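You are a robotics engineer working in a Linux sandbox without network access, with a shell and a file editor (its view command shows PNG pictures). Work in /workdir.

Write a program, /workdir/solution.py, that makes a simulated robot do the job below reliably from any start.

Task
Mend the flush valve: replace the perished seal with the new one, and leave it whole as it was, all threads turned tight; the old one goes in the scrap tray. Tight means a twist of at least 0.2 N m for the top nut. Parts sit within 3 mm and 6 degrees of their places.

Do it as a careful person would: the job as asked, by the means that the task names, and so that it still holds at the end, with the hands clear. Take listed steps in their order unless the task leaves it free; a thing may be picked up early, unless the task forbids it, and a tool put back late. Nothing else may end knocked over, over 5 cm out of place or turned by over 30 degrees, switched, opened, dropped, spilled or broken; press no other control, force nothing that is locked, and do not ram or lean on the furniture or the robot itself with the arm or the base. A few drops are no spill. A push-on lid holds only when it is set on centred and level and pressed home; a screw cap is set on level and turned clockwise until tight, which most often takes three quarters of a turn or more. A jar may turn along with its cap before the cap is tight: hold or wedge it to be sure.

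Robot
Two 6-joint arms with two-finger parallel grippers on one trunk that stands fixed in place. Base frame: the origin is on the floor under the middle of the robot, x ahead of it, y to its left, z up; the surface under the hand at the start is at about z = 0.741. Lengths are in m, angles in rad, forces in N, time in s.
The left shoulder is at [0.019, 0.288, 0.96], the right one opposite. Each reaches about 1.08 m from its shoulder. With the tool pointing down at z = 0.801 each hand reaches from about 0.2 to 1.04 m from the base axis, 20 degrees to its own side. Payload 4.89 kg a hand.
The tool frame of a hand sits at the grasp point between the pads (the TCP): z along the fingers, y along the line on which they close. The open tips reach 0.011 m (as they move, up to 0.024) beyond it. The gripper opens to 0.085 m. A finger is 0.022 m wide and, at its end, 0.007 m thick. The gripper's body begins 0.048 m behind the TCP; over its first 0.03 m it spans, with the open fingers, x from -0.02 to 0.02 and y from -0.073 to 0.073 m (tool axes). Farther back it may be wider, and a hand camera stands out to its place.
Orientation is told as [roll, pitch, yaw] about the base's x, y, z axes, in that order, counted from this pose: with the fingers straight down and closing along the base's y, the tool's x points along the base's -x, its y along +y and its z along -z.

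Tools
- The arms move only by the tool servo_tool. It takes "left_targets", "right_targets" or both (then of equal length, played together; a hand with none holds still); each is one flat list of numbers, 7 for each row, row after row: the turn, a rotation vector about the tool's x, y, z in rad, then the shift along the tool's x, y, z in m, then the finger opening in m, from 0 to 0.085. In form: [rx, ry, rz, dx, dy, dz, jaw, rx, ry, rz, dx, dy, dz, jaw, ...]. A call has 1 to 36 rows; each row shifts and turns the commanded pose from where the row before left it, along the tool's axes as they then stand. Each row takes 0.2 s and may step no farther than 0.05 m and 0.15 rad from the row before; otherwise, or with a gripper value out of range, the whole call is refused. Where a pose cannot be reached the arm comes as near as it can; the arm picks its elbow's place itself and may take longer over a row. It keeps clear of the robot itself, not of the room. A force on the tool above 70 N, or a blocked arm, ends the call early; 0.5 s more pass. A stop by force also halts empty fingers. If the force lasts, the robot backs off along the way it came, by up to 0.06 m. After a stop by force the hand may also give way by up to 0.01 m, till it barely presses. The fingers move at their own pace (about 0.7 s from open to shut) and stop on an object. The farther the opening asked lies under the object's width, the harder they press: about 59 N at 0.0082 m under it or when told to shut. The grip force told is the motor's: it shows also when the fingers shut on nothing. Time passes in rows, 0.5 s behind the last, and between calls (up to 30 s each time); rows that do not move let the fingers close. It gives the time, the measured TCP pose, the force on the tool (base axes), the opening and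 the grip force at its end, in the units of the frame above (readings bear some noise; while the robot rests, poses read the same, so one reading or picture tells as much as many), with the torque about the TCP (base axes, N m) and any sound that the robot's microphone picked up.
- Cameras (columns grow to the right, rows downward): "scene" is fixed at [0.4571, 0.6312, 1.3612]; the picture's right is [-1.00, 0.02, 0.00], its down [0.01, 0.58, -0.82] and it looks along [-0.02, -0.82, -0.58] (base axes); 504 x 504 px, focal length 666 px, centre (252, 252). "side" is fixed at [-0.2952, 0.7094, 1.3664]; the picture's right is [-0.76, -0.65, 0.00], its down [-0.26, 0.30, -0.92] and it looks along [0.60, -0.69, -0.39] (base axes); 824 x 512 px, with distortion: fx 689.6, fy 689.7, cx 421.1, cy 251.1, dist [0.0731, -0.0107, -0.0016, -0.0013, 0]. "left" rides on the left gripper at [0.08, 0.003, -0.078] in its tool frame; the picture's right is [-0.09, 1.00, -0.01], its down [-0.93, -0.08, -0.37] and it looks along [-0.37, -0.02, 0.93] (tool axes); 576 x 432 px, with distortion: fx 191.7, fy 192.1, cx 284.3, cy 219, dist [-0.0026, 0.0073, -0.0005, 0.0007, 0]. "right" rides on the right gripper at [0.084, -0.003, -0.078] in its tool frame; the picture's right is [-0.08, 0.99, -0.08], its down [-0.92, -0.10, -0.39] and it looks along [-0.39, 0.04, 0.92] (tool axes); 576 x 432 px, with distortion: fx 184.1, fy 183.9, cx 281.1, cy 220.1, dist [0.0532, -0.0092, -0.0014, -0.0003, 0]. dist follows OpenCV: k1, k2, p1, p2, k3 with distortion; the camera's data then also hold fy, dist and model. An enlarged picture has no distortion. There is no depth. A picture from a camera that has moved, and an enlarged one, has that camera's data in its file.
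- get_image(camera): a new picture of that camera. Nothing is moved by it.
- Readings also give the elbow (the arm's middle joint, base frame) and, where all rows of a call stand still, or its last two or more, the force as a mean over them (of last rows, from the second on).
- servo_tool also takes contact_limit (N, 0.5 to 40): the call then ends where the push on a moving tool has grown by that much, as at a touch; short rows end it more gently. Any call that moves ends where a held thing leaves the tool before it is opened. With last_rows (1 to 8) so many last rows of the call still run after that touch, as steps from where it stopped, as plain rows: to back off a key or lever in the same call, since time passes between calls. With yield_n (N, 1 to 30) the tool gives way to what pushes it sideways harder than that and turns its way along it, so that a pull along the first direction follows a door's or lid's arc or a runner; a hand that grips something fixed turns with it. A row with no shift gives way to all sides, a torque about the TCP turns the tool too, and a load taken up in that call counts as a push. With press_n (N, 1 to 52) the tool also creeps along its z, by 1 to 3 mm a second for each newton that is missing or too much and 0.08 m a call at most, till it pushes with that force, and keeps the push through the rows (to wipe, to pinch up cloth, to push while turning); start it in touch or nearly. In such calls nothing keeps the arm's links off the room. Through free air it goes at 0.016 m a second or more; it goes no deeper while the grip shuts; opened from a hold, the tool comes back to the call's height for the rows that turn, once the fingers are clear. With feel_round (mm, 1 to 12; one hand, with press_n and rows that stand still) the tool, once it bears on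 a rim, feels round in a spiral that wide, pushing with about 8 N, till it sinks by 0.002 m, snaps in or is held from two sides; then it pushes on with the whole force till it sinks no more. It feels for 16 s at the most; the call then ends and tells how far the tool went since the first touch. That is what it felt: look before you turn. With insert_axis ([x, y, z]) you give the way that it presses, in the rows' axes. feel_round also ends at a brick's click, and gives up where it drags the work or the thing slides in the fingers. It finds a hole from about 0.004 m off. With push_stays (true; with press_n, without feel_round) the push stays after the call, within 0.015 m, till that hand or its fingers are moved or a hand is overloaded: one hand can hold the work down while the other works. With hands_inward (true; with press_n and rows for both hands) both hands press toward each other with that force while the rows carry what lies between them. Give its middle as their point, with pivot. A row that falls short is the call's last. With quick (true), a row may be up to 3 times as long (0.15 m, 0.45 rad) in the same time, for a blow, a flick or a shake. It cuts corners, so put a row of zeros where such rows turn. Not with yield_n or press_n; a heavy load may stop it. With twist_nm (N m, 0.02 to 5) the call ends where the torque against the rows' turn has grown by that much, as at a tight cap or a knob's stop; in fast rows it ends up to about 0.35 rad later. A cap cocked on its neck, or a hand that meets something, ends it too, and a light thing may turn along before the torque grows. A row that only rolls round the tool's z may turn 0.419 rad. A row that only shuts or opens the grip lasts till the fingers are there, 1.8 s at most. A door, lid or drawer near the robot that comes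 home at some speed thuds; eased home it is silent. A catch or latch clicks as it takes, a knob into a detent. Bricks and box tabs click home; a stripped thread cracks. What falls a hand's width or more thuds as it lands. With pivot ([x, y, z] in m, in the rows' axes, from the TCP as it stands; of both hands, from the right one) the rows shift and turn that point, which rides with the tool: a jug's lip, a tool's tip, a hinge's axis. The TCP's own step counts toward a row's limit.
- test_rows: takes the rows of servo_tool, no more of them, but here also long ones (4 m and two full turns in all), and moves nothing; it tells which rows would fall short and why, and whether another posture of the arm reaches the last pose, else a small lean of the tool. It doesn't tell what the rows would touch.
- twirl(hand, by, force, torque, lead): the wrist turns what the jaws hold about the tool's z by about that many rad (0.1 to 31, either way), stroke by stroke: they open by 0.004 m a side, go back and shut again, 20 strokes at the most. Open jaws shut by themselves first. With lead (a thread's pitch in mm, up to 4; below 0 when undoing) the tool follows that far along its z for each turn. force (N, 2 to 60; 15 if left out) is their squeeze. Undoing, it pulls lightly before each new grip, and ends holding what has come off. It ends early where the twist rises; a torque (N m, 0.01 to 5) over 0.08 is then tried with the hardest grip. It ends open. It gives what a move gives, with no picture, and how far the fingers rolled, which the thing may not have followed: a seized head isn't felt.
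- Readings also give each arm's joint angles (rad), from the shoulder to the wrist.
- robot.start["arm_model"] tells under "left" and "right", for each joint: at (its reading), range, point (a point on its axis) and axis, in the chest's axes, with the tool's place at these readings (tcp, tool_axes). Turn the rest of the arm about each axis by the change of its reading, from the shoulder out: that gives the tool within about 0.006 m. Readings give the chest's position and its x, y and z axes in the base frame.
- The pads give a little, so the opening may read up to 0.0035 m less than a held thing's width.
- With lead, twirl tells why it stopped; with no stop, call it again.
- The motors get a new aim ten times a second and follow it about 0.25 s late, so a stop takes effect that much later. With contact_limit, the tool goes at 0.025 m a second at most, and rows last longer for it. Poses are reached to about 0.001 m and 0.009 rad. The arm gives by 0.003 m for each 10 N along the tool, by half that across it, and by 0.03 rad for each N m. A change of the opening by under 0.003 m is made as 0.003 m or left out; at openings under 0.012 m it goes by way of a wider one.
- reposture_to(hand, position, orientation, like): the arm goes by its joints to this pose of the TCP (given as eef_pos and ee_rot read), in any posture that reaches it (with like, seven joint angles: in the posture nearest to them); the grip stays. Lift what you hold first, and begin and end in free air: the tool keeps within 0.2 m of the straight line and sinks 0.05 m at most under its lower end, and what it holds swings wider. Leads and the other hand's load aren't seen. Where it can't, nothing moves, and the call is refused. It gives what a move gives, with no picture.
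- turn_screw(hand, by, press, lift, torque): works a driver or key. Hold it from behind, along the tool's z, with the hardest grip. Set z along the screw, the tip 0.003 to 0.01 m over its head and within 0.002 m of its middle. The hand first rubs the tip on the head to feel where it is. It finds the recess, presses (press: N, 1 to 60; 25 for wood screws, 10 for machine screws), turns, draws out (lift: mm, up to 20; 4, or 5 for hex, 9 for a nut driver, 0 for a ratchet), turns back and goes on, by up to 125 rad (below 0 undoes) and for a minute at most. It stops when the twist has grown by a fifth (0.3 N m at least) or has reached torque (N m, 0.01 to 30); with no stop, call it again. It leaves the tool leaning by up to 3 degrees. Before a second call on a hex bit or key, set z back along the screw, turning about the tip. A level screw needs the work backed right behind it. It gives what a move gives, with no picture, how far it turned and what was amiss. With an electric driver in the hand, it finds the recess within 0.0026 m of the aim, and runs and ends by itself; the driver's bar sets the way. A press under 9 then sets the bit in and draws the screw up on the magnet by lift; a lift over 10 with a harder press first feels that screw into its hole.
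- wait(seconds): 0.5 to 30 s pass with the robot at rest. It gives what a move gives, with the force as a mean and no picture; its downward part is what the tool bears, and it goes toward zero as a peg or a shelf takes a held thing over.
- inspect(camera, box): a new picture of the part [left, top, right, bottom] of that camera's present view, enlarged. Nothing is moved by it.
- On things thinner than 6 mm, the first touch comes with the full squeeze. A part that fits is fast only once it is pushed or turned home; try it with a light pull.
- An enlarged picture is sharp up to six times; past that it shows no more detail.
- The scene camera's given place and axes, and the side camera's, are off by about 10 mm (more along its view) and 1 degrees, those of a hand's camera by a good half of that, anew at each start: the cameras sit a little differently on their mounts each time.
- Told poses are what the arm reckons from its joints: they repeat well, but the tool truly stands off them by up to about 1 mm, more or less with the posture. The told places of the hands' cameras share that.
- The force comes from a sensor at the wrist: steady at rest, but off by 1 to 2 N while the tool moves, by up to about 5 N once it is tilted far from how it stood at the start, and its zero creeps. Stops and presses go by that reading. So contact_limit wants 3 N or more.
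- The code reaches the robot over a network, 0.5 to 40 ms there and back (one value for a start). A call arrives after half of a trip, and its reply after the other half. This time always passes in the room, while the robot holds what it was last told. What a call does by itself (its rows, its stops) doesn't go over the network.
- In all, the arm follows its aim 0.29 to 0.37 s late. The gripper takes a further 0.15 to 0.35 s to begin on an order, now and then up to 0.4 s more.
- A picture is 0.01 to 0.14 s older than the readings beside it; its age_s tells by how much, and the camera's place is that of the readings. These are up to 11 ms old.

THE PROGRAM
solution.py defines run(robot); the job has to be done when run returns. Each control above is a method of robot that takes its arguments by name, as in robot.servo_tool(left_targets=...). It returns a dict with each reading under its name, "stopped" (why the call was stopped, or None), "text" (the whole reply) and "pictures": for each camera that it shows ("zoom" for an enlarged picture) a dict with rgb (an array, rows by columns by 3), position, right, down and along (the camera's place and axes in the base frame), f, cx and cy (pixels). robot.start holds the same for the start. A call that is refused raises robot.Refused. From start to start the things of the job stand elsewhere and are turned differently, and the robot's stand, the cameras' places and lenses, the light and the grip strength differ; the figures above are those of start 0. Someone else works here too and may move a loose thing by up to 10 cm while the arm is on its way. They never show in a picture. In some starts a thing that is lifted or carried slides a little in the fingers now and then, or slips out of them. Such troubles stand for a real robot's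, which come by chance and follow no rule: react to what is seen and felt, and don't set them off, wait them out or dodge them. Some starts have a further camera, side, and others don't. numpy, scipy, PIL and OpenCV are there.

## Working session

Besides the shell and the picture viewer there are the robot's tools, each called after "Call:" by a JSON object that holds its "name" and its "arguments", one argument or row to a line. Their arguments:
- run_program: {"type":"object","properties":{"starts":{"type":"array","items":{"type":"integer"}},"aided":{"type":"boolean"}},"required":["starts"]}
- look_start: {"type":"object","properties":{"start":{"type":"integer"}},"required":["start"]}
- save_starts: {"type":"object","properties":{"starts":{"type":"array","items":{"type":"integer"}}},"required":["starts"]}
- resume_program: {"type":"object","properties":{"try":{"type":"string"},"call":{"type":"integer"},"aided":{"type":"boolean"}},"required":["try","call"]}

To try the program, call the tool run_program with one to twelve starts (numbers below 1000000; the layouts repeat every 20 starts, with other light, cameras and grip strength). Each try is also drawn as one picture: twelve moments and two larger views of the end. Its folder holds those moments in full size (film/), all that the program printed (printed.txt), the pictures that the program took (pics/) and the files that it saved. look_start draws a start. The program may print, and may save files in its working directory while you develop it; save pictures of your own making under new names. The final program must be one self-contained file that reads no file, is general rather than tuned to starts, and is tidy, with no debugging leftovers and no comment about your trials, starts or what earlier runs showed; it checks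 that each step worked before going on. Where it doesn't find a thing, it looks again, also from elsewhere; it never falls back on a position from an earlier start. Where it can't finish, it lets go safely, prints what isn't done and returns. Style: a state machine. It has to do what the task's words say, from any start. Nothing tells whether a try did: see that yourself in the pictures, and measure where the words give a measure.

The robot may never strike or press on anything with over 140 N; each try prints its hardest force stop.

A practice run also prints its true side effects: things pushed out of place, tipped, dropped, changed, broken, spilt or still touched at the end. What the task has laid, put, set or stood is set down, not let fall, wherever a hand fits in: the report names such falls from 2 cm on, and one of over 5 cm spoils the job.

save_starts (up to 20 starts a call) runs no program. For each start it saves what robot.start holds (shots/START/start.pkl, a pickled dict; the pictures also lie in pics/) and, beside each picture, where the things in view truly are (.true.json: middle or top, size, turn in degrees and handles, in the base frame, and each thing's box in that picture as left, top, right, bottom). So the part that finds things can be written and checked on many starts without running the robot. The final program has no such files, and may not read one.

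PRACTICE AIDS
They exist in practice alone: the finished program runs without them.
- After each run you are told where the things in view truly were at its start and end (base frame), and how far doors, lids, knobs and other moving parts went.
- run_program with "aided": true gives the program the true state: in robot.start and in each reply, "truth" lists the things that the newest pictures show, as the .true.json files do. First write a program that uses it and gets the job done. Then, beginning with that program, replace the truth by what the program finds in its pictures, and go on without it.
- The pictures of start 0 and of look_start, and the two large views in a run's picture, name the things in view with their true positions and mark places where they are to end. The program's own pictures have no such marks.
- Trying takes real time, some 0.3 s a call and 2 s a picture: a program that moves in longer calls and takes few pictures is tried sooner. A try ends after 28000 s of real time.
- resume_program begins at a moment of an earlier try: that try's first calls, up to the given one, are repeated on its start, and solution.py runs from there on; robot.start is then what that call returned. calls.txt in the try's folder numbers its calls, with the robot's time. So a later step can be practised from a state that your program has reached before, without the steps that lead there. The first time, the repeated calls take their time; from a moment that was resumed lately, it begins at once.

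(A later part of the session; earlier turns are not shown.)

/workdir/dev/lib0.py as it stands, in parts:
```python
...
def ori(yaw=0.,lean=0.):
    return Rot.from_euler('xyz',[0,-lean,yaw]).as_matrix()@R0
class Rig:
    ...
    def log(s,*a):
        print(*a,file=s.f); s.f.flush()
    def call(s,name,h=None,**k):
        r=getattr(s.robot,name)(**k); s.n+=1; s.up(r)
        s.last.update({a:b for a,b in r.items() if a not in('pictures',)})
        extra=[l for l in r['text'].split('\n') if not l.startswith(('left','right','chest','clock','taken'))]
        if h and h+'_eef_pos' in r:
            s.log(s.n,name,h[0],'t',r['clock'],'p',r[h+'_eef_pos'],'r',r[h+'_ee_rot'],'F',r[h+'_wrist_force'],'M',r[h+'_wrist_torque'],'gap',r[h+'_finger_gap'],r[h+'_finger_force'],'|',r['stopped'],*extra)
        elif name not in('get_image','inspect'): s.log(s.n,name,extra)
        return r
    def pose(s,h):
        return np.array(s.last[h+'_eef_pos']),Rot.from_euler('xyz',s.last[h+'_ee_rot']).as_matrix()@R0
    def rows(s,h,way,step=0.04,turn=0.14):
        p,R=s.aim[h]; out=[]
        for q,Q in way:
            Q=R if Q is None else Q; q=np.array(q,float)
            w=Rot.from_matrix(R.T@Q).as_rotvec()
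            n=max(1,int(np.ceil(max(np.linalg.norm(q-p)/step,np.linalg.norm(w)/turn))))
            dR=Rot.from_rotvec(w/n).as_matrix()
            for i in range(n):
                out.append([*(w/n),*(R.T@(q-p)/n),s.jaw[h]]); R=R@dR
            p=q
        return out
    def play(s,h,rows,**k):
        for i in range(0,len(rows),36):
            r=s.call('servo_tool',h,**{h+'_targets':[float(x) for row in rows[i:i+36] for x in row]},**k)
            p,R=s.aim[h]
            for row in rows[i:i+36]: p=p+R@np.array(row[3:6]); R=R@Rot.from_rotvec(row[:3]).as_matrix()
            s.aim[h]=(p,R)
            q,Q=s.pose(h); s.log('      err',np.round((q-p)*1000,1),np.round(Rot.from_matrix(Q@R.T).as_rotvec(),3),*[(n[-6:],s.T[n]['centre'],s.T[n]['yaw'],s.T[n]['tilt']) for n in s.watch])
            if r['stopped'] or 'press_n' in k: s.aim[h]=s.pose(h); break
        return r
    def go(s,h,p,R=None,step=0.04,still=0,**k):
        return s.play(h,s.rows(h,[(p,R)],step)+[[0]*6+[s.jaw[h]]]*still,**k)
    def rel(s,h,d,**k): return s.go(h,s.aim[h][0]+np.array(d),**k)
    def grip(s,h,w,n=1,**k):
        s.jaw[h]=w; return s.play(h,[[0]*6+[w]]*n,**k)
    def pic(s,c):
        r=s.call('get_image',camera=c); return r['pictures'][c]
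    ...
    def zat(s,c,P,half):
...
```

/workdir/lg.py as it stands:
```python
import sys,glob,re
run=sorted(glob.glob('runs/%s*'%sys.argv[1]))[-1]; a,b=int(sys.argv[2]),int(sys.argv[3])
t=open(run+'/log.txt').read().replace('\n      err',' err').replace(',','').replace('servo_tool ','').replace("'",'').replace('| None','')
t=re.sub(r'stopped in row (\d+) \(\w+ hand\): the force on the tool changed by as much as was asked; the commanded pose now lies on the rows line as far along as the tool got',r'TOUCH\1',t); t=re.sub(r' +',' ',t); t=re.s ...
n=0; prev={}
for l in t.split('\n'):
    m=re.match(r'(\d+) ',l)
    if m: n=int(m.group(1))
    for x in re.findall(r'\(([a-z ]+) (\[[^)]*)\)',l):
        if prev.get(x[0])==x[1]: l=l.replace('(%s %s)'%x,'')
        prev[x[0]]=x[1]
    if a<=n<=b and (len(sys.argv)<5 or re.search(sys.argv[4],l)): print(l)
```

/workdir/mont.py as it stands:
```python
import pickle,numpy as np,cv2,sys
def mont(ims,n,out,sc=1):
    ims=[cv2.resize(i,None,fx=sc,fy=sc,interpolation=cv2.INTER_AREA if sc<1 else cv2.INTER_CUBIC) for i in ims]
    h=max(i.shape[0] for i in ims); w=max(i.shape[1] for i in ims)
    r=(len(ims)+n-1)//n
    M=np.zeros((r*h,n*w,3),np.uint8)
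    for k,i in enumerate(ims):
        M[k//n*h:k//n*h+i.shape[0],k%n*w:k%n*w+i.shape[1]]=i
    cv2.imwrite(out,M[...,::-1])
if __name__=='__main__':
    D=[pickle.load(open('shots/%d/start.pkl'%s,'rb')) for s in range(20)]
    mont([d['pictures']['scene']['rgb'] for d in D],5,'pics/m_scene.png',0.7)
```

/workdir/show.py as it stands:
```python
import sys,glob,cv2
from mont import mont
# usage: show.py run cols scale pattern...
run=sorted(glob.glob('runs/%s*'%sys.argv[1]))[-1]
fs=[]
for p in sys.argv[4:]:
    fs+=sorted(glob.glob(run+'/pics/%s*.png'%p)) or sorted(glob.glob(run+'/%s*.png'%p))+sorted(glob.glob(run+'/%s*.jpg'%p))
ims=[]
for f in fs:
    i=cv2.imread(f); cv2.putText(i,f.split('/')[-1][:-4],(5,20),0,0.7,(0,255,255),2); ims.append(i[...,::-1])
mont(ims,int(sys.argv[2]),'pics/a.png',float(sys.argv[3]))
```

View /workdir/pics/a.png

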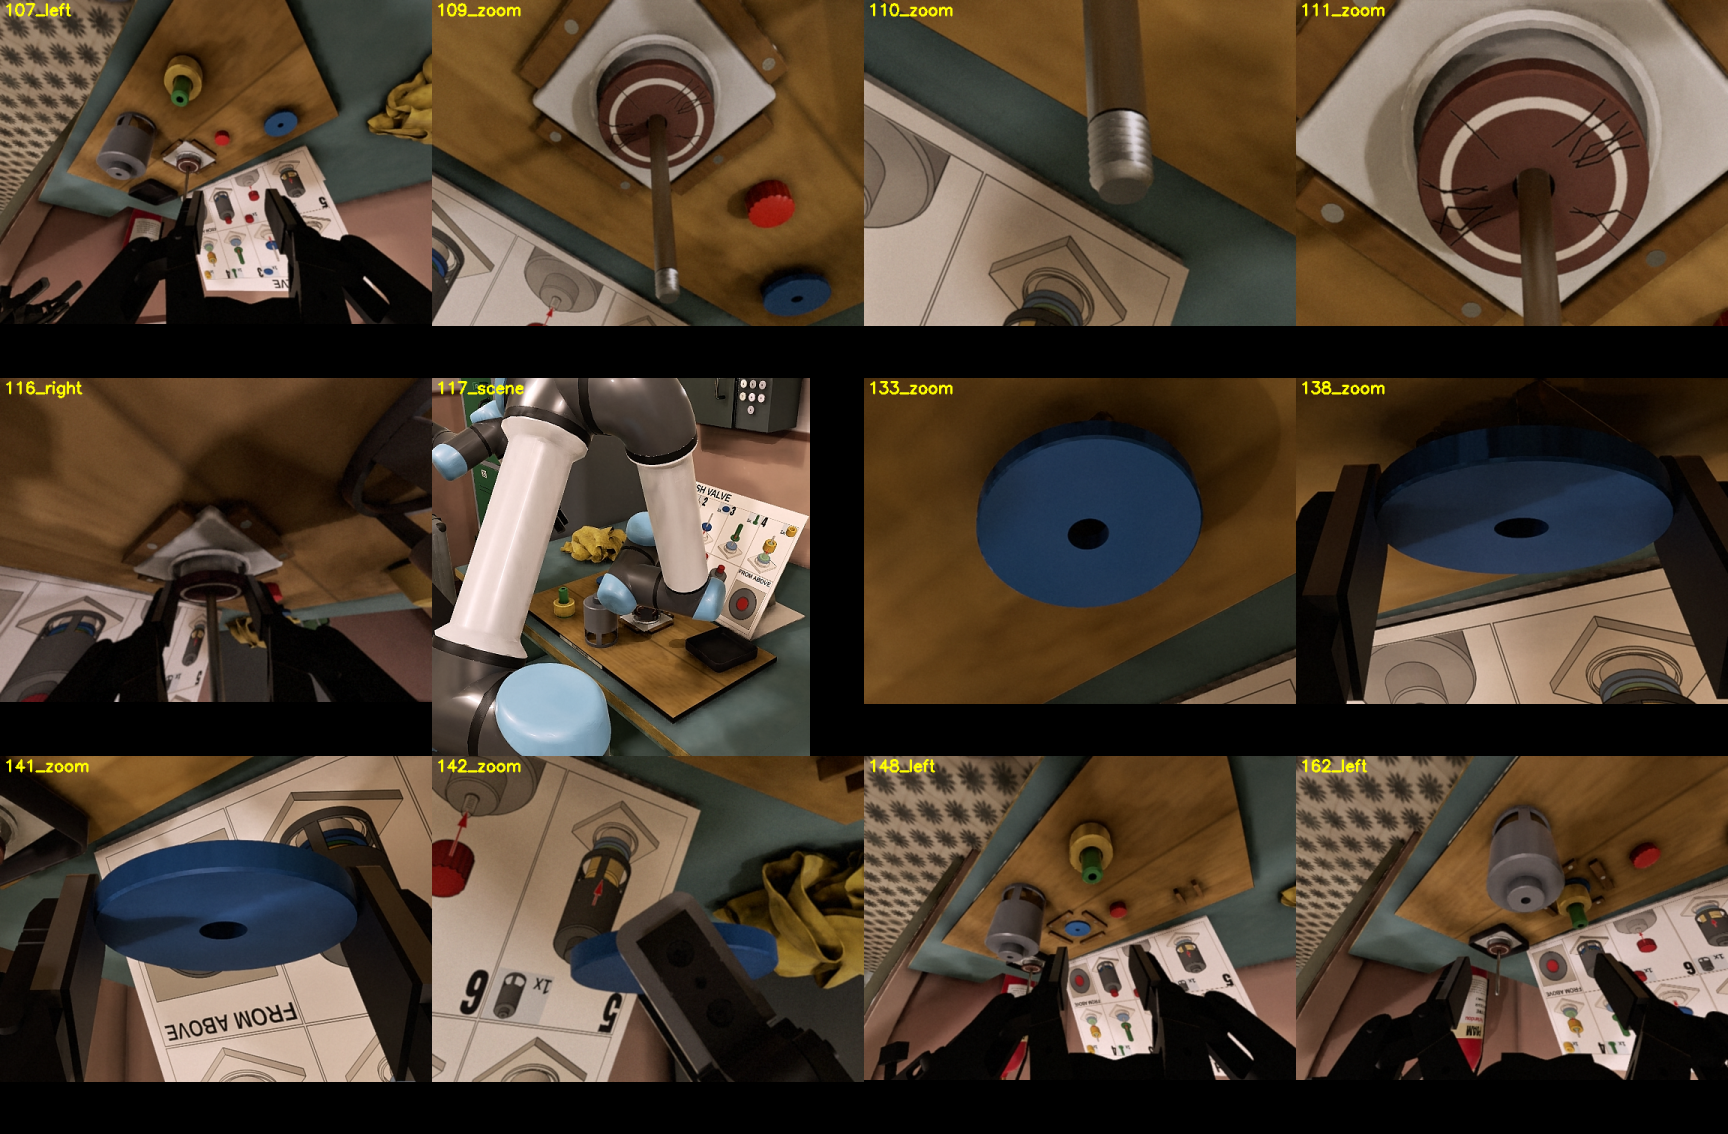

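```bash
cd /workdir; python3 - <<'E'
s=open('dev/lib0.py').read()
s=s.replace("""            p,R=s.aim[h]
            for row""","""            p,R=s.aim[h]; p0=p
            for row""")
s=s.replace("if r['stopped'] or 'press_n' in k: s.aim[h]=s.pose(h); break","""if r['stopped'] and 'rows\\' line' in r['stopped'] and 'contact_limit' in k:
                d=(p-p0)/np.linalg.norm(p-p0); s.aim[h]=(p0+d*((q-p0)@d),R); break
            if r['stopped'] or 'press_n' in k: s.aim[h]=s.pose(h); break""")
s=s.replace("'|',r['stopped'],*extra","*extra")
open('dev/lib0.py','w').write(s)
E
cat > dev/head2.py <<'E'
def run(robot):
    g=Rig(robot); h='left'; o='right'
    g.pic('scene'); g.pic('left')
    c=np.array([0.53,0.014]); s=1; z0=0.75; b=np.radians(3); B=Rot.from_euler('z',b).as_matrix(); L=0.52; up=np.array([0,0,1.])
    P=lambda x,y,z: np.array([*c,z0])+B@np.array([x,y,z])
    def tcp(pt,x,z,R): return np.array(pt)-R@np.array([x,0,z])
E
cat dev/lib0.py dev/head2.py - > solution.py <<'E'
    Rr=ori(b+1.45,L); Rl=ori(b-1.45,L); g.watch=['perished seal','flush valve base']; g.jaw[o]=0.075
    g.go(h,P(-0.02,0.2,0.22),Rl)
    q=tcp(P(0,0,0.025*s),0.002,0.013,Rr)
    g.go(o,q+0.14*up,Rr)
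    g.zat('scene',g.aim[o][0]+Rr@[0.03,0,-0.07],0.12);g.zat('side',g.aim[o][0]+Rr@[0.03,0,-0.07],0.12);g.zat('scene',g.aim[h][0]+Rl@[0.03,0,-0.07],0.12)
    g.go(o,q+0.04*up,step=0.015); g.go(o,q,step=0.003,contact_limit=4)
    e=tcp(P(0,0,0.105),-0.003,0.02,Rl); g.jaw[h]=0.022
    g.go(h,e-Rl[:,2]*0.05); g.zat(h,P(0,0,0.06),0.06)
    g.go(h,e,step=0.004,contact_limit=4); g.grip(h,0.0); g.grip(o,0.048); g.pic(h); g.zat('side',P(0,0,0.07),0.12); g.pic('scene')
    for i in range(14):
        r=g.rel(o,[0,0,0.001],still=2); g.log('   L',r['left_mean force'],r['right_mean force'],r['left_eef_pos'])
E
```

```text
(no output)
```

Call:
{"name": "resume_program", "arguments": {
  "try": "005_start2",
  "call": 87,
  "aided": true
}}

```text
start 2: the program ran to its end; ended at 164 s after 34 calls; force stops 0; side effects: fv base is still touched; fv worn is still touched; picture: runs/006_start2/film.png
truly, at the start (base frame, m): new seal middle [0.561, 0.224, 0.765], turned -101.0 degrees; lift tube middle [0.53, 0.014, 0.812], turned -87.0 degrees; valve float middle [0.53, 0.014, 0.797], turned -87.0 degrees; valve housing middle [0.53, 0.014, 0.813], turned -87.0 degrees; top nut middle [0.53, 0.014, 0.877], turned -4.0 degrees; perished seal middle [0.53, 0.014, 0.775], turned -87.0 degrees; scrap top [0.568, -0.19, 0.754], turned 175.0 degrees; valve leaflet middle [0.77, 0.024, 0.87], turned -92.0 degrees; flush valve base middle [0.53, 0.014, 0.814], turned -87.0 degrees; scrap tray middle [0.568, -0.19, 0.762], turned 175.0 degrees; yellow t-shirt middle [0.689, 0.457, 0.765], its own corners (two of the hem, then the upper outer ends) [[0.626, 0.472, 0.739], [0.658, 0.386, 0.739], [0.69, 0.36, 0.738], [0.641, 0.537, 0.738]], the middle of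 its top edge [0.79, 0.441, 0.739], 20% lying open; valve board middle [0.491, 0.012, 0.75], turned -87.0 degrees
truly, at the end (base frame, m): new seal middle [0.561, 0.224, 0.765], turned -101.0 degrees; lift tube middle [0.392, 0.157, 0.784], turned -87.0 degrees; valve float middle [0.392, 0.157, 0.769], turned -87.0 degrees; valve housing middle [0.4, 0.008, 0.805], turned -87.0 degrees; top nut middle [0.525, 0.119, 0.759], turned -40.0 degrees; perished seal middle [0.53, 0.014, 0.784], turned -87.0 degrees; scrap top [0.568, -0.19, 0.754], turned 175.0 degrees; flush valve base middle [0.531, 0.014, 0.822], turned -87.0 degrees; valve board middle [0.491, 0.012, 0.75], turned -87.0 degrees; scrap tray middle [0.568, -0.19, 0.762], turned 175.0 degrees; valve leaflet middle [0.77, 0.024, 0.87], turned -92.0 degrees
```

```bash
cd /workdir; python3 lg.py 006 0 135; ls runs/006*/pics/*.png | xargs -n1 basename | tr '\n' ' '
```

```text
3 l p [.4985 .2135 .9706] F [.6 -1.3 .8] M-.03 gap .0451 .0 err [-1.1 .8 .6] (d seal [.53 .014 .775] -87.0 0) (e base [.53 .014 .814] -87.0 0)
4 r p [.53 .0085 .9269] F [1.6 .0 -.4] M0.13 gap .0752 .0 err [ .3 -.8 -.4]  
10 r p [.5296 .0085 .8272] F [1.3 -.3 -.2] M0.13 gap .0752 .0 err [-.1 -.8 -.1]  
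11 r p [.5292 .0103 .7868] F [1.6 -.3 -.7] M0.13 gap .0752 .1 err [-.5 1. -.5]  
12 l p [.5234 .0519 .9148] F [.9 -1.1 2.0] M-.05 gap .0224 .0 err [-.2 1.1 .5]  
15 l p [.5283 .028 .8712] F [.9 -1.2 1.8] M-.05 gap .0224 .1 err [.5 1.6 .3]  
16 l p [.5283 .028 .8711] F [.8 -.9 1.6] M-.08 gap .0077 85.7 err [.5 1.6 .2] (d seal [.531 .014 .775] -87.0 0) (e base [.531 .014 .814] -87.0 0)
17 r p [.5295 .0096 .7868] F [2.2 -.9 -.5] M0.15 gap .055 51.4 err [-.2 .3 -.5] (d seal [.53 .014 .775] -87.0 0) (e base [.53 .014 .814] -87.0 0)
21 r p [.5295 .0097 .7872] F [2.2 -1.1 -3.1] M0.13 gap .055 50.9 err [-.2 .4 -1.1] (d seal [.53 .014 .776] -87.0 0) (e base [.531 .014 .815] -87.0 0)
 L [.3 -.78 2.13] [2.4 -1.02 -2.78] [.5283 .0281 .8715]
22 r p [.5297 .0099 .7878] F [1.8 -1.3 -3.7] M0.14 gap .055 50.8 err [ . .6 -1.5]  
 L [.57 -.73 2.75] [2.12 -1.1 -3.37] [.5282 .0284 .872]
23 r p [.5298 .0101 .7886] F [2.2 -1.9 -5.5] M0.14 gap .055 51.1 err [ .1 .8 -1.7] (d seal [.531 .014 .777] -87.0 0) (e base [.531 .014 .816] -87.0 0)
 L [.19 -.39 4.46] [2.13 -1.66 -5.47] [.5282 .0284 .8729]
24 r p [.5299 .0102 .7891] F [2.2 -2.0 -6.4] M0.12 gap .055 50.6 err [ .2 .9 -2.2] (d seal [.531 .015 .777] -87.0 0) 
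 L [.12 -.09 5.58] [2.17 -1.85 -6.55] [.5283 .0285 .8734]
25 r p [.5298 .0103 .7901] F [2.4 -2.0 -8.3] M0.12 gap .055 51.1 err [ .1 1. -2.2] (d seal [.531 .015 .778] -87.0 0) (e base [.531 .015 .817] -87.0 0)
 L [.09 .59 7.52] [2.43 -1.81 -8.15] [.5283 .0285 .8743]
26 r p [.5295 .0098 .7906] F [3.2 -1.5 -10.0] M0.11 gap .055 50.4 err [-.2 .5 -2.7] (d seal [.53 .014 .779] -87.0 0) (e base [.53 .014 .818] -87.0 0)
 L [-.62 -.09 8.69] [3.14 -1.42 -9.76] [.5281 .0282 .8748]
27 r p [.5298 .0099 .791] F [2.9 -2.2 -10.5] M0.11 gap .055 50.8 err [ .1 .6 -3.3] (d seal [.531 .014 .779] -87.0 0) (e base [.531 .014 .818] -87.0 0)
 L [-.4 .55 9.53] [2.98 -1.99 -10.62] [.5283 .0287 .8752]
28 r p [.5301 .0104 .7919] F [2.5 -3.0 -12.5] M0.09 gap .055 50.6 err [ .4 1.1 -3.4] (d seal [.531 .015 .78] -87.0 0) (e base [.531 .015 .819] -87.0 0)
 L [-.47 1.0 11.26] [2.64 -2.91 -12.65] [.5284 .0288 .8761]
29 r p [.53 .0103 .7924] F [2.8 -3.2 -13.8] M0.09 gap .055 50.8 err [ .3 1. -3.9] (d seal [.531 .015 .781] -87.0 0) 
 L [-.62 .98 12.7] [2.83 -2.91 -13.78] [.5284 .0288 .8766]
30 r p [.5297 .0101 .7931] F [3.2 -2.5 -15.3] M0.08 gap .055 50.2 err [ . .8 -4.2] (d seal [.531 .014 .781] -87.0 0) (e base [.531 .014 .82] -87.0 0)
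 L [-1.13 .57 14.46] [3.24 -2.2 -15.43] [.5286 .0288 .8771]
31 r p [.5298 .0102 .7935] F [3.1 -2.6 -16.0] M0.09 gap .055 50.7 err [ .1 .9 -4.8] (d seal [.531 .014 .782] -87.0 0) (e base [.531 .015 .821] -87.0 0)
 L [-1.11 1.13 15.52] [3.11 -2.52 -16.2] [.5287 .0289 .8775]
32 r p [.5296 .0101 .7939] F [3.5 -2.1 -17.3] M0.08 gap .055 51.0 err [-.1 .8 -5.4] (d seal [.53 .014 .782] -87.0 0) (e base [.531 .014 .821] -87.0 0)
 L [-1.15 .92 16.36] [3.62 -1.89 -17.1] [.5286 .0287 .8779]
33 r p [.5298 .0102 .7947] F [3.6 -2.3 -18.4] M0.08 gap .055 50.7 err [ .1 .9 -5.6] (d seal [.53 .014 .783] -87.0 0) (e base [.531 .014 .822] -87.0 0)
 L [-1.28 1.26 17.73] [3.46 -2.4 -18.23] [.5287 .0287 .8784]
34 r p [.5297 .0105 .7956] F [3.6 -2.2 -18.8] M0.1 gap .055 50.1 err [ . 1.2 -5.7] (d seal [.53 .014 .784] -87.0 0) 
 L [-1.1 1.22 17.9] [3.38 -2.28 -18.69] [.5286 .0287 .8786]

108_left.png 109_scene.png 110_left.png 113_scene.png 114_zoom.png 115_side.png 116_zoom.png 117_zoom.png 122_left.png 123_zoom.png 127_left.png 128_zoom.png 129_scene.png 
```

```bash
cd /workdir; python3 show.py 006 3 0.75 114 116 117 123 127 128; cat dev/lib0.py dev/head2.py - > solution.py <<'E'
    g.watch=['perished seal','flush valve base']; g.jaw[h]=0; g.jaw[o]=0.046
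    Rl=g.aim[h][1]; Rr=g.aim[o][1]
    g.grip(o,0.044)
    g.rel(h,[0,0,-0.002])
    for i in range(10):
        r=g.call('servo_tool',o,left_targets=[0,0,0,*(Rl.T@[0,0,-0.0018]),0]+[0]*7*2,right_targets=[0,0,0,*(Rr.T@[0,0,0.0018]),0.044]+([0]*6+[0.044])*2)
        g.log('   L',r['left_mean force'],r['right_mean force'],r['left_eef_pos'],g.T['perished seal']['centre'],g.T['flush valve base']['centre'])
        if i>2 and r['right_mean force'][2]>-4: break
E
```

```text
(no output)
```

View /workdir/pics/a.png

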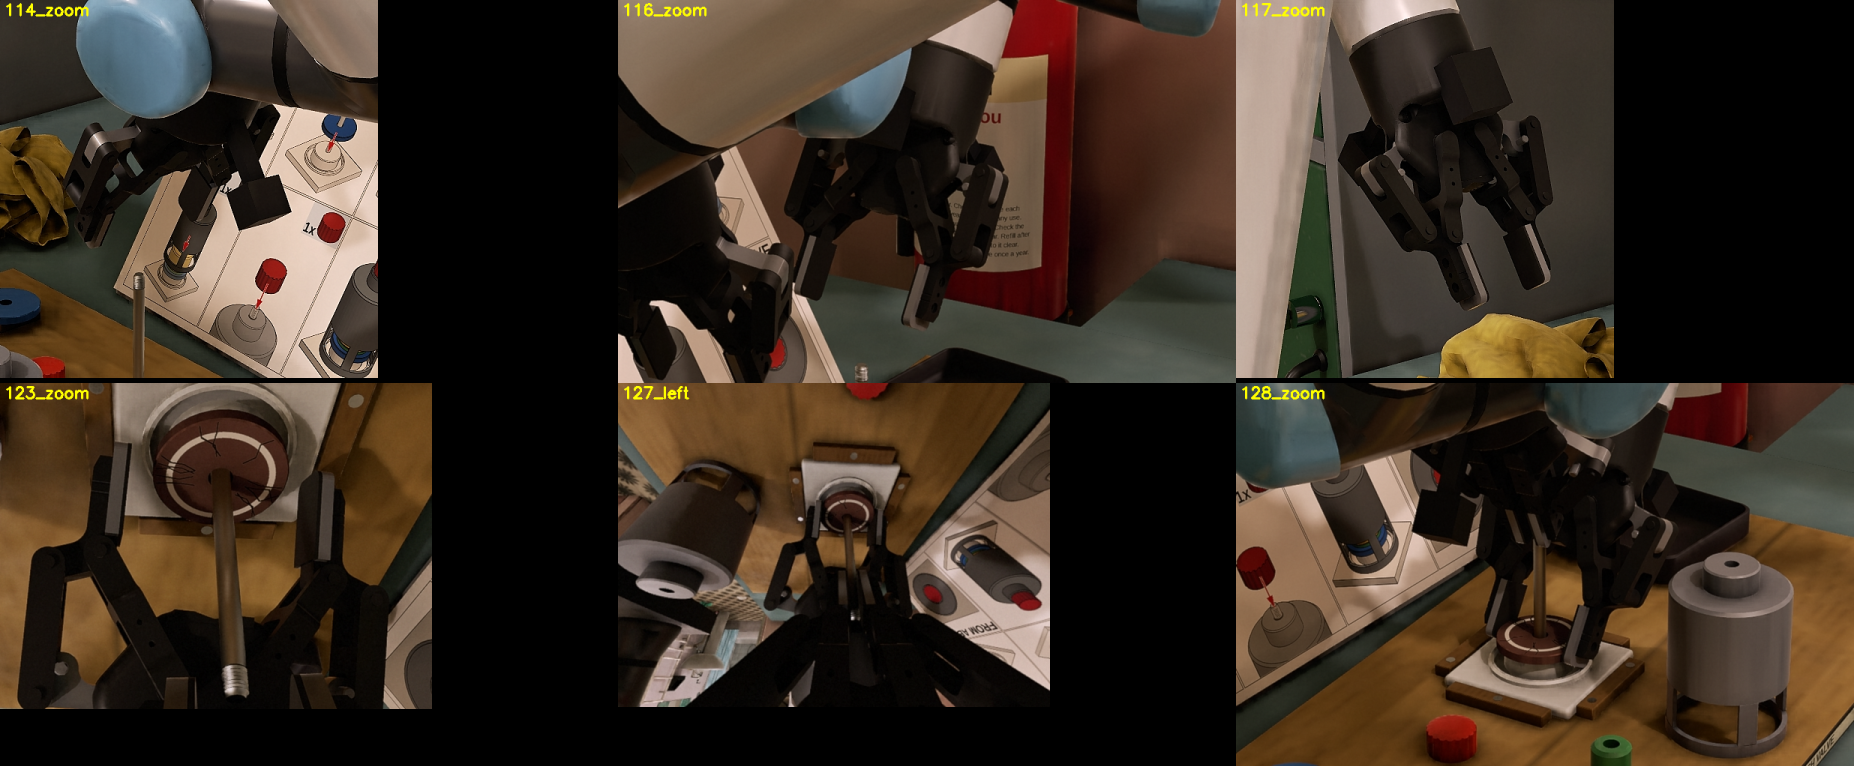

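Call:
{"name": "resume_program", "arguments": {
  "try": "006_start2",
  "call": 107,
  "aided": true
}}

```text
start 2: the program ran to its end; ended at 162 s after 14 calls; force stops 0; side effects: fv base is still touched; fv worn is still touched; picture: runs/007_start2/film.png
truly, at the start (base frame, m): new seal middle [0.561, 0.224, 0.765], turned -101.0 degrees; lift tube middle [0.53, 0.014, 0.812], turned -87.0 degrees; valve float middle [0.53, 0.014, 0.797], turned -87.0 degrees; valve housing middle [0.53, 0.014, 0.813], turned -87.0 degrees; top nut middle [0.53, 0.014, 0.877], turned -4.0 degrees; perished seal middle [0.53, 0.014, 0.775], turned -87.0 degrees; scrap top [0.568, -0.19, 0.754], turned 175.0 degrees; valve leaflet middle [0.77, 0.024, 0.87], turned -92.0 degrees; flush valve base middle [0.53, 0.014, 0.814], turned -87.0 degrees; scrap tray middle [0.568, -0.19, 0.762], turned 175.0 degrees; yellow t-shirt middle [0.689, 0.457, 0.765], its own corners (two of the hem, then the upper outer ends) [[0.626, 0.472, 0.739], [0.658, 0.386, 0.739], [0.69, 0.36, 0.738], [0.641, 0.537, 0.738]], the middle of its top edge [0.79, 0.441, 0.739], 20% lying open; valve board middle [0.491, 0.012, 0.75], turned -87.0 degrees
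truly, at the end (base frame, m): new seal middle [0.561, 0.224, 0.765], turned -101.0 degrees; lift tube middle [0.392, 0.157, 0.784], turned -87.0 degrees; valve float middle [0.392, 0.157, 0.769], turned -87.0 degrees; valve housing middle [0.4, 0.008, 0.805], turned -87.0 degrees; top nut middle [0.525, 0.119, 0.759], turned -40.0 degrees; perished seal middle [0.53, 0.015, 0.789], turned -87.0 degrees; scrap top [0.568, -0.19, 0.754], turned 175.0 degrees; flush valve base middle [0.531, 0.014, 0.814], turned -87.0 degrees; valve board middle [0.491, 0.012, 0.75], turned -87.0 degrees; scrap tray middle [0.568, -0.19, 0.762], turned 175.0 degrees; valve leaflet middle [0.77, 0.024, 0.87], turned -92.0 degrees
```

```bash
cd /workdir; python3 lg.py 007 0 135; sed -n '86,90p;104,110p' runs/006*/calls.txt | tr '\n' ';'
```

```text
3 r p [.5297 .0097 .7871] F [2.0 -.7 -.5] M0.14 gap .055 84.1 err [. . .1] (d seal [.53 .014 .775] -87.0 0) (e base [.53 .014 .814] -87.0 0)
4 l p [.5279 .0281 .8711] F [.6 -1.1 4.7] M-.04 gap .0077 85.6 err [. . 2.]  
5 r p [.5297 .0097 .7871] F [2.6 -1.5 -4.0] M0.13 gap .055 83.5
 L [-.42 -1.03 9.18] [2.84 -1.11 -3.89] [.5279 .0282 .8711] [.53 .014 .775] [.53 .014 .814]
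6 r p [.5298 .0099 .7871] F [3.2 -2.5 -11.8] M0.13 gap .055 83.9
 L [-1.48 -.55 14.17] [3.38 -2.26 -10.83] [.528 .0283 .8711] [.531 .014 .775] [.531 .014 .814]
7 r p [.5299 .0101 .7872] F [3.9 -2.9 -16.2] M0.11 gap .055 83.5
 L [-2.35 .08 19.09] [4.12 -2.78 -16.31] [.5282 .0286 .8712] [.531 .014 .775] [.531 .014 .814]
8 r p [.5297 .0103 .7886] F [2.8 -3.2 -18.8] M0.1 gap .055 83.7
 L [-2.25 1.28 22.99] [3.15 -3.16 -18.57] [.5281 .0284 .871] [.53 .015 .777] [.531 .014 .814]
9 r p [.5296 .0109 .7908] F [1.9 -3.3 -18.2] M0.11 gap .055 83.4
 L [-3.62 .15 25.6] [2.36 -3.02 -18.26] [.5282 .0285 .871] [.53 .015 .779] [.531 .014 .814]
10 r p [.5294 .0108 .7935] F [1.1 .1 -18.6] M0.1 gap .055 83.2
 L [-3.43 2.29 29.98] [1.14 -.23 -18.95] [.5282 .0285 .8709] [.53 .015 .782] [.531 .014 .814]
11 r p [.5293 .0107 .7948] F [1.3 .1 -18.4] M0.07 gap .055 83.9
 L [-4.58 2.76 34.3] [1.18 .22 -18.81] [.5282 .0286 .8708] [.53 .015 .783] [.531 .014 .814]
12 r p [.5291 .0104 .7968] F [-.2 -2.2 -18.6] M0.1 gap .055 83.6
 L [-5.74 3.29 38.47] [.78 -.84 -18.69] [.5282 .0286 .8708] [.53 .015 .785] [.531 .014 .814]
13 r p [.5291 .0108 .7993] F [3.7 -1.1 -18.2] M0.07 gap .055 83.4
 L [-7.25 3.5 42.96] [2.79 -1.42 -18.57] [.5283 .0286 .8707] [.53 .015 .787] [.531 .014 .814]
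14 r p [.5293 .0106 .8006] F [1.8 .3 -19.1] M0.06 gap .055 83.6
 L [-7.83 3.42 45.43] [1.74 .13 -19.09] [.5283 .0286 .8706] [.53 .015 .789] [.531 .014 .814]

86 127.3 s servo_tool;87 127.3 s get_image;88 127.3 s get_image;89 127.3 s get_image;90 129.9 s servo_tool;104 147.4 s servo_tool;105 147.4 s get_image;106 147.4 s inspect;107 147.5 s get_image;108 148.7 s servo_tool;109 149.8 s servo_tool;110 151.0 s servo_tool;
```

```bash
cd /workdir; cat dev/lib0.py dev/head2.py - > solution.py <<'E'
    g.watch=['perished seal','flush valve base']; g.jaw[h]=0; g.jaw[o]=0.046
    Rl=g.aim[h][1]; Rr=g.aim[o][1]
    g.grip(o,0.044)
    g.rel(h,[0,0,-0.010],step=0.003)
    for i in range(14):
        r=g.rel(o,[0,0,0.004],step=0.002,still=1)
        if i>2 and r['right_wrist_force'][2]>-4: break
    g.zat('side',P(0,0,0.07),0.12)
    for i in range(16):
        r=g.rel(o,[0,0,-0.003],step=0.002,still=1)
        if r['right_wrist_force'][2]>35: break
E
```

```text
(no output)
```

Call:
{"name": "resume_program", "arguments": {
  "try": "006_start2",
  "call": 107,
  "aided": true
}}

```text
start 2: the program ran to its end; ended at 189 s after 36 calls; force stops 0; side effects: fv base is still touched; fv worn is still touched; picture: runs/008_start2/film.png
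truly, at the start (base frame, m): new seal middle [0.561, 0.224, 0.765], turned -101.0 degrees; lift tube middle [0.53, 0.014, 0.812], turned -87.0 degrees; valve float middle [0.53, 0.014, 0.797], turned -87.0 degrees; valve housing middle [0.53, 0.014, 0.813], turned -87.0 degrees; top nut middle [0.53, 0.014, 0.877], turned -4.0 degrees; perished seal middle [0.53, 0.014, 0.775], turned -87.0 degrees; scrap top [0.568, -0.19, 0.754], turned 175.0 degrees; valve leaflet middle [0.77, 0.024, 0.87], turned -92.0 degrees; flush valve base middle [0.53, 0.014, 0.814], turned -87.0 degrees; scrap tray middle [0.568, -0.19, 0.762], turned 175.0 degrees; yellow t-shirt middle [0.689, 0.457, 0.765], its own corners (two of the hem, then the upper outer ends) [[0.626, 0.472, 0.739], [0.658, 0.386, 0.739], [0.69, 0.36, 0.738], [0.641, 0.537, 0.738]], the middle of its top edge [0.79, 0.441, 0.739], 20% lying open; valve board middle [0.491, 0.012, 0.75], turned -87.0 degrees
truly, at the end (base frame, m): new seal middle [0.561, 0.224, 0.765], turned -101.0 degrees; lift tube middle [0.392, 0.157, 0.784], turned -87.0 degrees; valve float middle [0.392, 0.157, 0.769], turned -87.0 degrees; valve housing middle [0.4, 0.008, 0.805], turned -87.0 degrees; top nut middle [0.525, 0.119, 0.759], turned -40.0 degrees; perished seal middle [0.531, 0.016, 0.794], turned -86.0 degrees; scrap top [0.568, -0.19, 0.754], turned 175.0 degrees; flush valve base middle [0.531, 0.014, 0.814], turned -87.0 degrees; valve board middle [0.491, 0.012, 0.75], turned -87.0 degrees; scrap tray middle [0.568, -0.19, 0.762], turned 175.0 degrees; valve leaflet middle [0.77, 0.024, 0.87], turned -92.0 degrees
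```

```bash
cd /workdir; python3 lg.py 008 0 135 | sed 's/M.* err \[[^]]*\]//'
```

```text
3 r p [.5297 .0097 .7871] F [2.3 -1.0 -.5]  (d seal [.53 .014 .775] -87.0 0) (e base [.53 .014 .814] -87.0 0)
4 l p [.5279 .0282 .871] F [-3.1 -.1 22.3]   (e base [.531 .014 .814] -87.0 0)
5 r p [.5297 .0097 .7871] F [6.0 -.5 -10.5]   
6 r p [.5292 .0097 .788] F [5.8 -.4 -16.4]  (d seal [.53 .014 .776] -87.0 0) 
7 r p [.5287 .0098 .7906] F [4.9 -2.7 -21.0]  (d seal [.529 .014 .779] -87.0 1) 
8 r p [.5291 .0102 .7978] F [1.2 -3.4 -19.9]  (d seal [.53 .015 .786] -87.0 0) 
9 r p [.5295 .0109 .8015] F [3.0 -3.7 -21.3]  (d seal [.53 .015 .79] -87.0 0) 
10 r p [.5295 .011 .8056] F [2.5 -3.6 -20.5]  (d seal [.53 .015 .794] -87.0 0) 
11 r p [.5295 .011 .8111] F [3.7 -2.1 -21.3]  (d seal [.53 .015 .799] -87.0 0) 
12 r p [.5294 .0107 .8146] F [3.5 -1.4 -21.2]  (d seal [.53 .015 .803] -87.0 0) 
13 r p [.5297 .0111 .8189] F [2.3 -3.5 -20.8]  (d seal [.53 .015 .807] -87.0 0) 
14 r p [.5294 .0111 .823] F [3.7 -2.1 -21.4]  (d seal [.53 .015 .811] -87.0 0) 
15 r p [.5296 .0109 .8272] F [4.1 -2.1 -20.9]  (d seal [.53 .015 .815] -87.0 0) 
16 r p [.5296 .0114 .8314] F [2.0 -4.0 -20.9]  (d seal [.53 .015 .82] -87.0 0) 
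17 r p [.5298 .011 .8352] F [4.1 -2.8 -21.5]  (d seal [.53 .015 .824] -87.0 0) 
18 r p [.5296 .011 .8393] F [3.0 -3.3 -21.1]  (d seal [.53 .015 .828] -87.0 0) 
21 r p [.5294 .011 .8393] F [3.6 -1.3 -14.2]   
22 r p [.5294 .0109 .8393] F [3.9 .6 -4.3]   
23 r p [.5294 .0109 .8392] F [.9 -1.8 4.7]   
24 r p [.5294 .0108 .8392] F [-1.0 -2.6 11.1]  (d seal [.53 .015 .828] -86.0 0) 
25 r p [.5299 .0113 .8378] F [.2 -2.1 14.4]  (d seal [.531 .016 .826] -86.0 1) 
26 r p [.53 .0109 .8349] F [.9 -1.1 14.2]  (d seal [.531 .015 .823] -86.0 1) 
27 r p [.5302 .011 .8314] F [-.5 -2.4 14.9]  (d seal [.531 .016 .82] -86.0 1) 
28 r p [.5302 .0112 .8292] F [2.2 -1.7 14.5]  (d seal [.531 .016 .818] -86.0 1) 
29 r p [.53 .0112 .8267] F [2.6 -1.7 14.7]  (d seal [.531 .016 .815] -86.0 1) 
30 r p [.5304 .0111 .8235] F [-.7 -2.7 16.3]  (d seal [.531 .016 .812] -86.0 1) 
31 r p [.53 .0111 .8205] F [1.5 -4.2 15.6]  (d seal [.531 .016 .809] -86.0 1) 
32 r p [.5303 .0111 .818] F [1.3 -3.8 16.9]  (d seal [.531 .016 .806] -86.0 1) 
33 r p [.5303 .011 .8153] F [.3 -4.9 17.1]  (d seal [.531 .016 .804] -86.0 1) 
34 r p [.5301 .0114 .812] F [.6 -3.9 16.3]  (d seal [.531 .016 .8] -86.0 1) 
35 r p [.5302 .0112 .8087] F [1.0 -3.8 16.4]  (d seal [.531 .016 .797] -86.0 1) 
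36 r p [.5302 .0112 .8056] F [1.8 -4.2 16.5]  (d seal [.531 .016 .794] -86.0 1) 
```

```bash
cd /workdir; python3 - <<'E'
import pickle,numpy as np
from scipy.spatial.transform import Rotation as Rot
R0=np.diag([-1.,1,-1]); X=[]
for s in range(20):
    d=pickle.load(open('shots/%d/start.pkl'%s,'rb'))
    for h in('left','right'):
        v=d['pictures'][h]; R=Rot.from_euler('xyz',d[h+'_ee_rot']).as_matrix()@R0
        X.append([*(R.T@(v['position']-d[h+'_eef_pos'])),*(R.T@v['along']),(R.T@v['right'])[0],v['f'],*v['rgb'].shape[:2],*d[h+'_ee_rot'],*d[h+'_eef_pos']])
X=np.array(X); np.set_printoptions(precision=3,suppress=True,linewidth=200); print(X.min(0));print(X.max(0))
E
cat dev/lib0.py dev/head2.py - > solution.py <<'E'
    L=0.58
    Rr=ori(b+1.45,L); Rl=ori(b-1.45,0.85); g.watch=['perished seal','flush valve base']; g.jaw[o]=0.075
    back=-np.array([np.cos(b-1.45),np.sin(b-1.45),0])
    g.go(h,P(-0.02,0.2,0.22),Rl)
    q=tcp(P(0,0,0.025*s),0.002,0.013,Rr)
    g.go(o,q+0.14*up,Rr)
    g.go(o,q+0.04*up,step=0.015); g.go(o,q,step=0.003,contact_limit=4)
    e=tcp(P(0,0,0.113),0,0.021,Rl); g.jaw[h]=0.022
    g.go(h,e+back*0.05)
    g.go(h,e,step=0.004,contact_limit=4); g.grip(h,0.0); g.grip(o,0.044)
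    g.rel(h,[0,0,-0.010],step=0.003)
    for i in range(3): g.rel(o,[0,0,0.025],step=0.003)
    g.rel(o,[0,0,-0.006]); g.rel(h,[0,0,0.01]); g.grip(h,0.022); g.go(h,e+back*0.05,step=0.02)
    e=tcp(P(0,0,0.037),0,0.021,Rl)
    g.go(h,e+back*0.05,step=0.004,contact_limit=4); g.go(h,e,step=0.004,contact_limit=4); g.grip(h,0.0)
    g.zat('side',P(0,0.03,0.07),0.12);g.zat('scene',P(0,0.06,0.07),0.12)
    g.rel(h,[0,0,-0.010],step=0.003)
    for i in range(6): g.rel(o,[0,0,0.01],step=0.003)
    g.rel(h,[0,0,0.01]); g.grip(h,0.022); g.go(h,e+back*0.05+0.03*up,step=0.02); g.rel(h,[0,0.1,0.1])
    e=tcp(np.array(g.T['scrap']['top'])+0.012*up,0.002,0.013,Rr)
    g.go(o,[*e[:2],g.aim[o][0][2]]); g.go(o,e+0.01*up); g.go(o,e-0.005*up,step=0.002,contact_limit=4); g.rel(o,[0,0,0.001]); g.grip(o,0.066); g.rel(o,[0,0,0.15])
    hl=b-0.7; R=ori(hl,L)
    g.pic(h); g.watch=['new seal','flush valve base']; g.jaw[h]=0.075
    e=tcp(g.T['new seal']['centre'],0.002,0.013,R)
    g.go(h,e+0.08*up,R); g.go(h,e,step=0.015); g.grip(h,0.044*s)
    q=tcp(np.array([*g.T['flush valve base']['centre'][:2],0.775]),0.002,0.013,R)
    g.go(h,[*e[:2],q[2]+0.12]); g.go(h,q+0.112*s*up,still=1)
    for off in [0.003,0.002,0.001,0]:
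        g.go(h,q+0.112*s*up+[off,0,0],still=1)
        r=g.rel(h,[0,0,-0.012],step=0.002,contact_limit=4)
        z=r['left_eef_pos'][2]
        for i in range(3): r=g.rel(h,[0,0,-0.004],step=0.002)
        if r['left_eef_pos'][2]<z-0.003: break
    for i in range(7):
        r=g.rel(h,[0,0,-0.03 if i<3 else -0.005],step=0.003)
        if r['left_wrist_force'][2]>35: break
E
```

```text
[  0.075  -0.007  -0.08   -0.507  -0.063   0.861  -0.115 170.    432.    576.      0.     -0.002  -0.002   0.47   -0.466   1.042]
[  0.086   0.007  -0.072  -0.357   0.065   0.932   0.099 258.9   432.    576.      0.002   0.002   0.004   0.668   0.487   1.153]
```

Call:
{"name": "resume_program", "arguments": {
  "try": "005_start2",
  "call": 87,
  "aided": true
}}

```text
start 2: the program ran to its end; ended at 237 s after 75 calls; force stops 0; side effects: fv seal is still touched; picture: runs/009_start2/film.png
truly, at the start (base frame, m): new seal middle [0.561, 0.224, 0.765], turned -101.0 degrees; lift tube middle [0.53, 0.014, 0.812], turned -87.0 degrees; valve float middle [0.53, 0.014, 0.797], turned -87.0 degrees; valve housing middle [0.53, 0.014, 0.813], turned -87.0 degrees; top nut middle [0.53, 0.014, 0.877], turned -4.0 degrees; perished seal middle [0.53, 0.014, 0.775], turned -87.0 degrees; scrap top [0.568, -0.19, 0.754], turned 175.0 degrees; valve leaflet middle [0.77, 0.024, 0.87], turned -92.0 degrees; flush valve base middle [0.53, 0.014, 0.814], turned -87.0 degrees; scrap tray middle [0.568, -0.19, 0.762], turned 175.0 degrees; yellow t-shirt middle [0.689, 0.457, 0.765], its own corners (two of the hem, then the upper outer ends) [[0.626, 0.472, 0.739], [0.658, 0.386, 0.739], [0.69, 0.36, 0.738], [0.641, 0.537, 0.738]], the middle of its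 top edge [0.79, 0.441, 0.739], 20% lying open; valve board middle [0.491, 0.012, 0.75], turned -87.0 degrees
truly, at the end (base frame, m): new seal middle [0.532, 0.013, 0.775], turned -100.0 degrees; lift tube middle [0.392, 0.157, 0.784], turned -87.0 degrees; valve float middle [0.392, 0.157, 0.769], turned -87.0 degrees; valve housing middle [0.4, 0.008, 0.805], turned -87.0 degrees; top nut middle [0.525, 0.119, 0.759], turned -40.0 degrees; perished seal middle [0.568, -0.19, 0.757], turned -85.0 degrees; scrap top [0.568, -0.191, 0.754], turned 175.0 degrees; flush valve base middle [0.531, 0.014, 0.814], turned -87.0 degrees; valve board middle [0.491, 0.012, 0.75], turned -87.0 degrees; scrap tray middle [0.568, -0.191, 0.762], turned 175.0 degrees; valve leaflet middle [0.77, 0.024, 0.87], turned -92.0 degrees; fire extinguisher middle [0.736, -0.53, 0.905], turned -177.0 degrees
```

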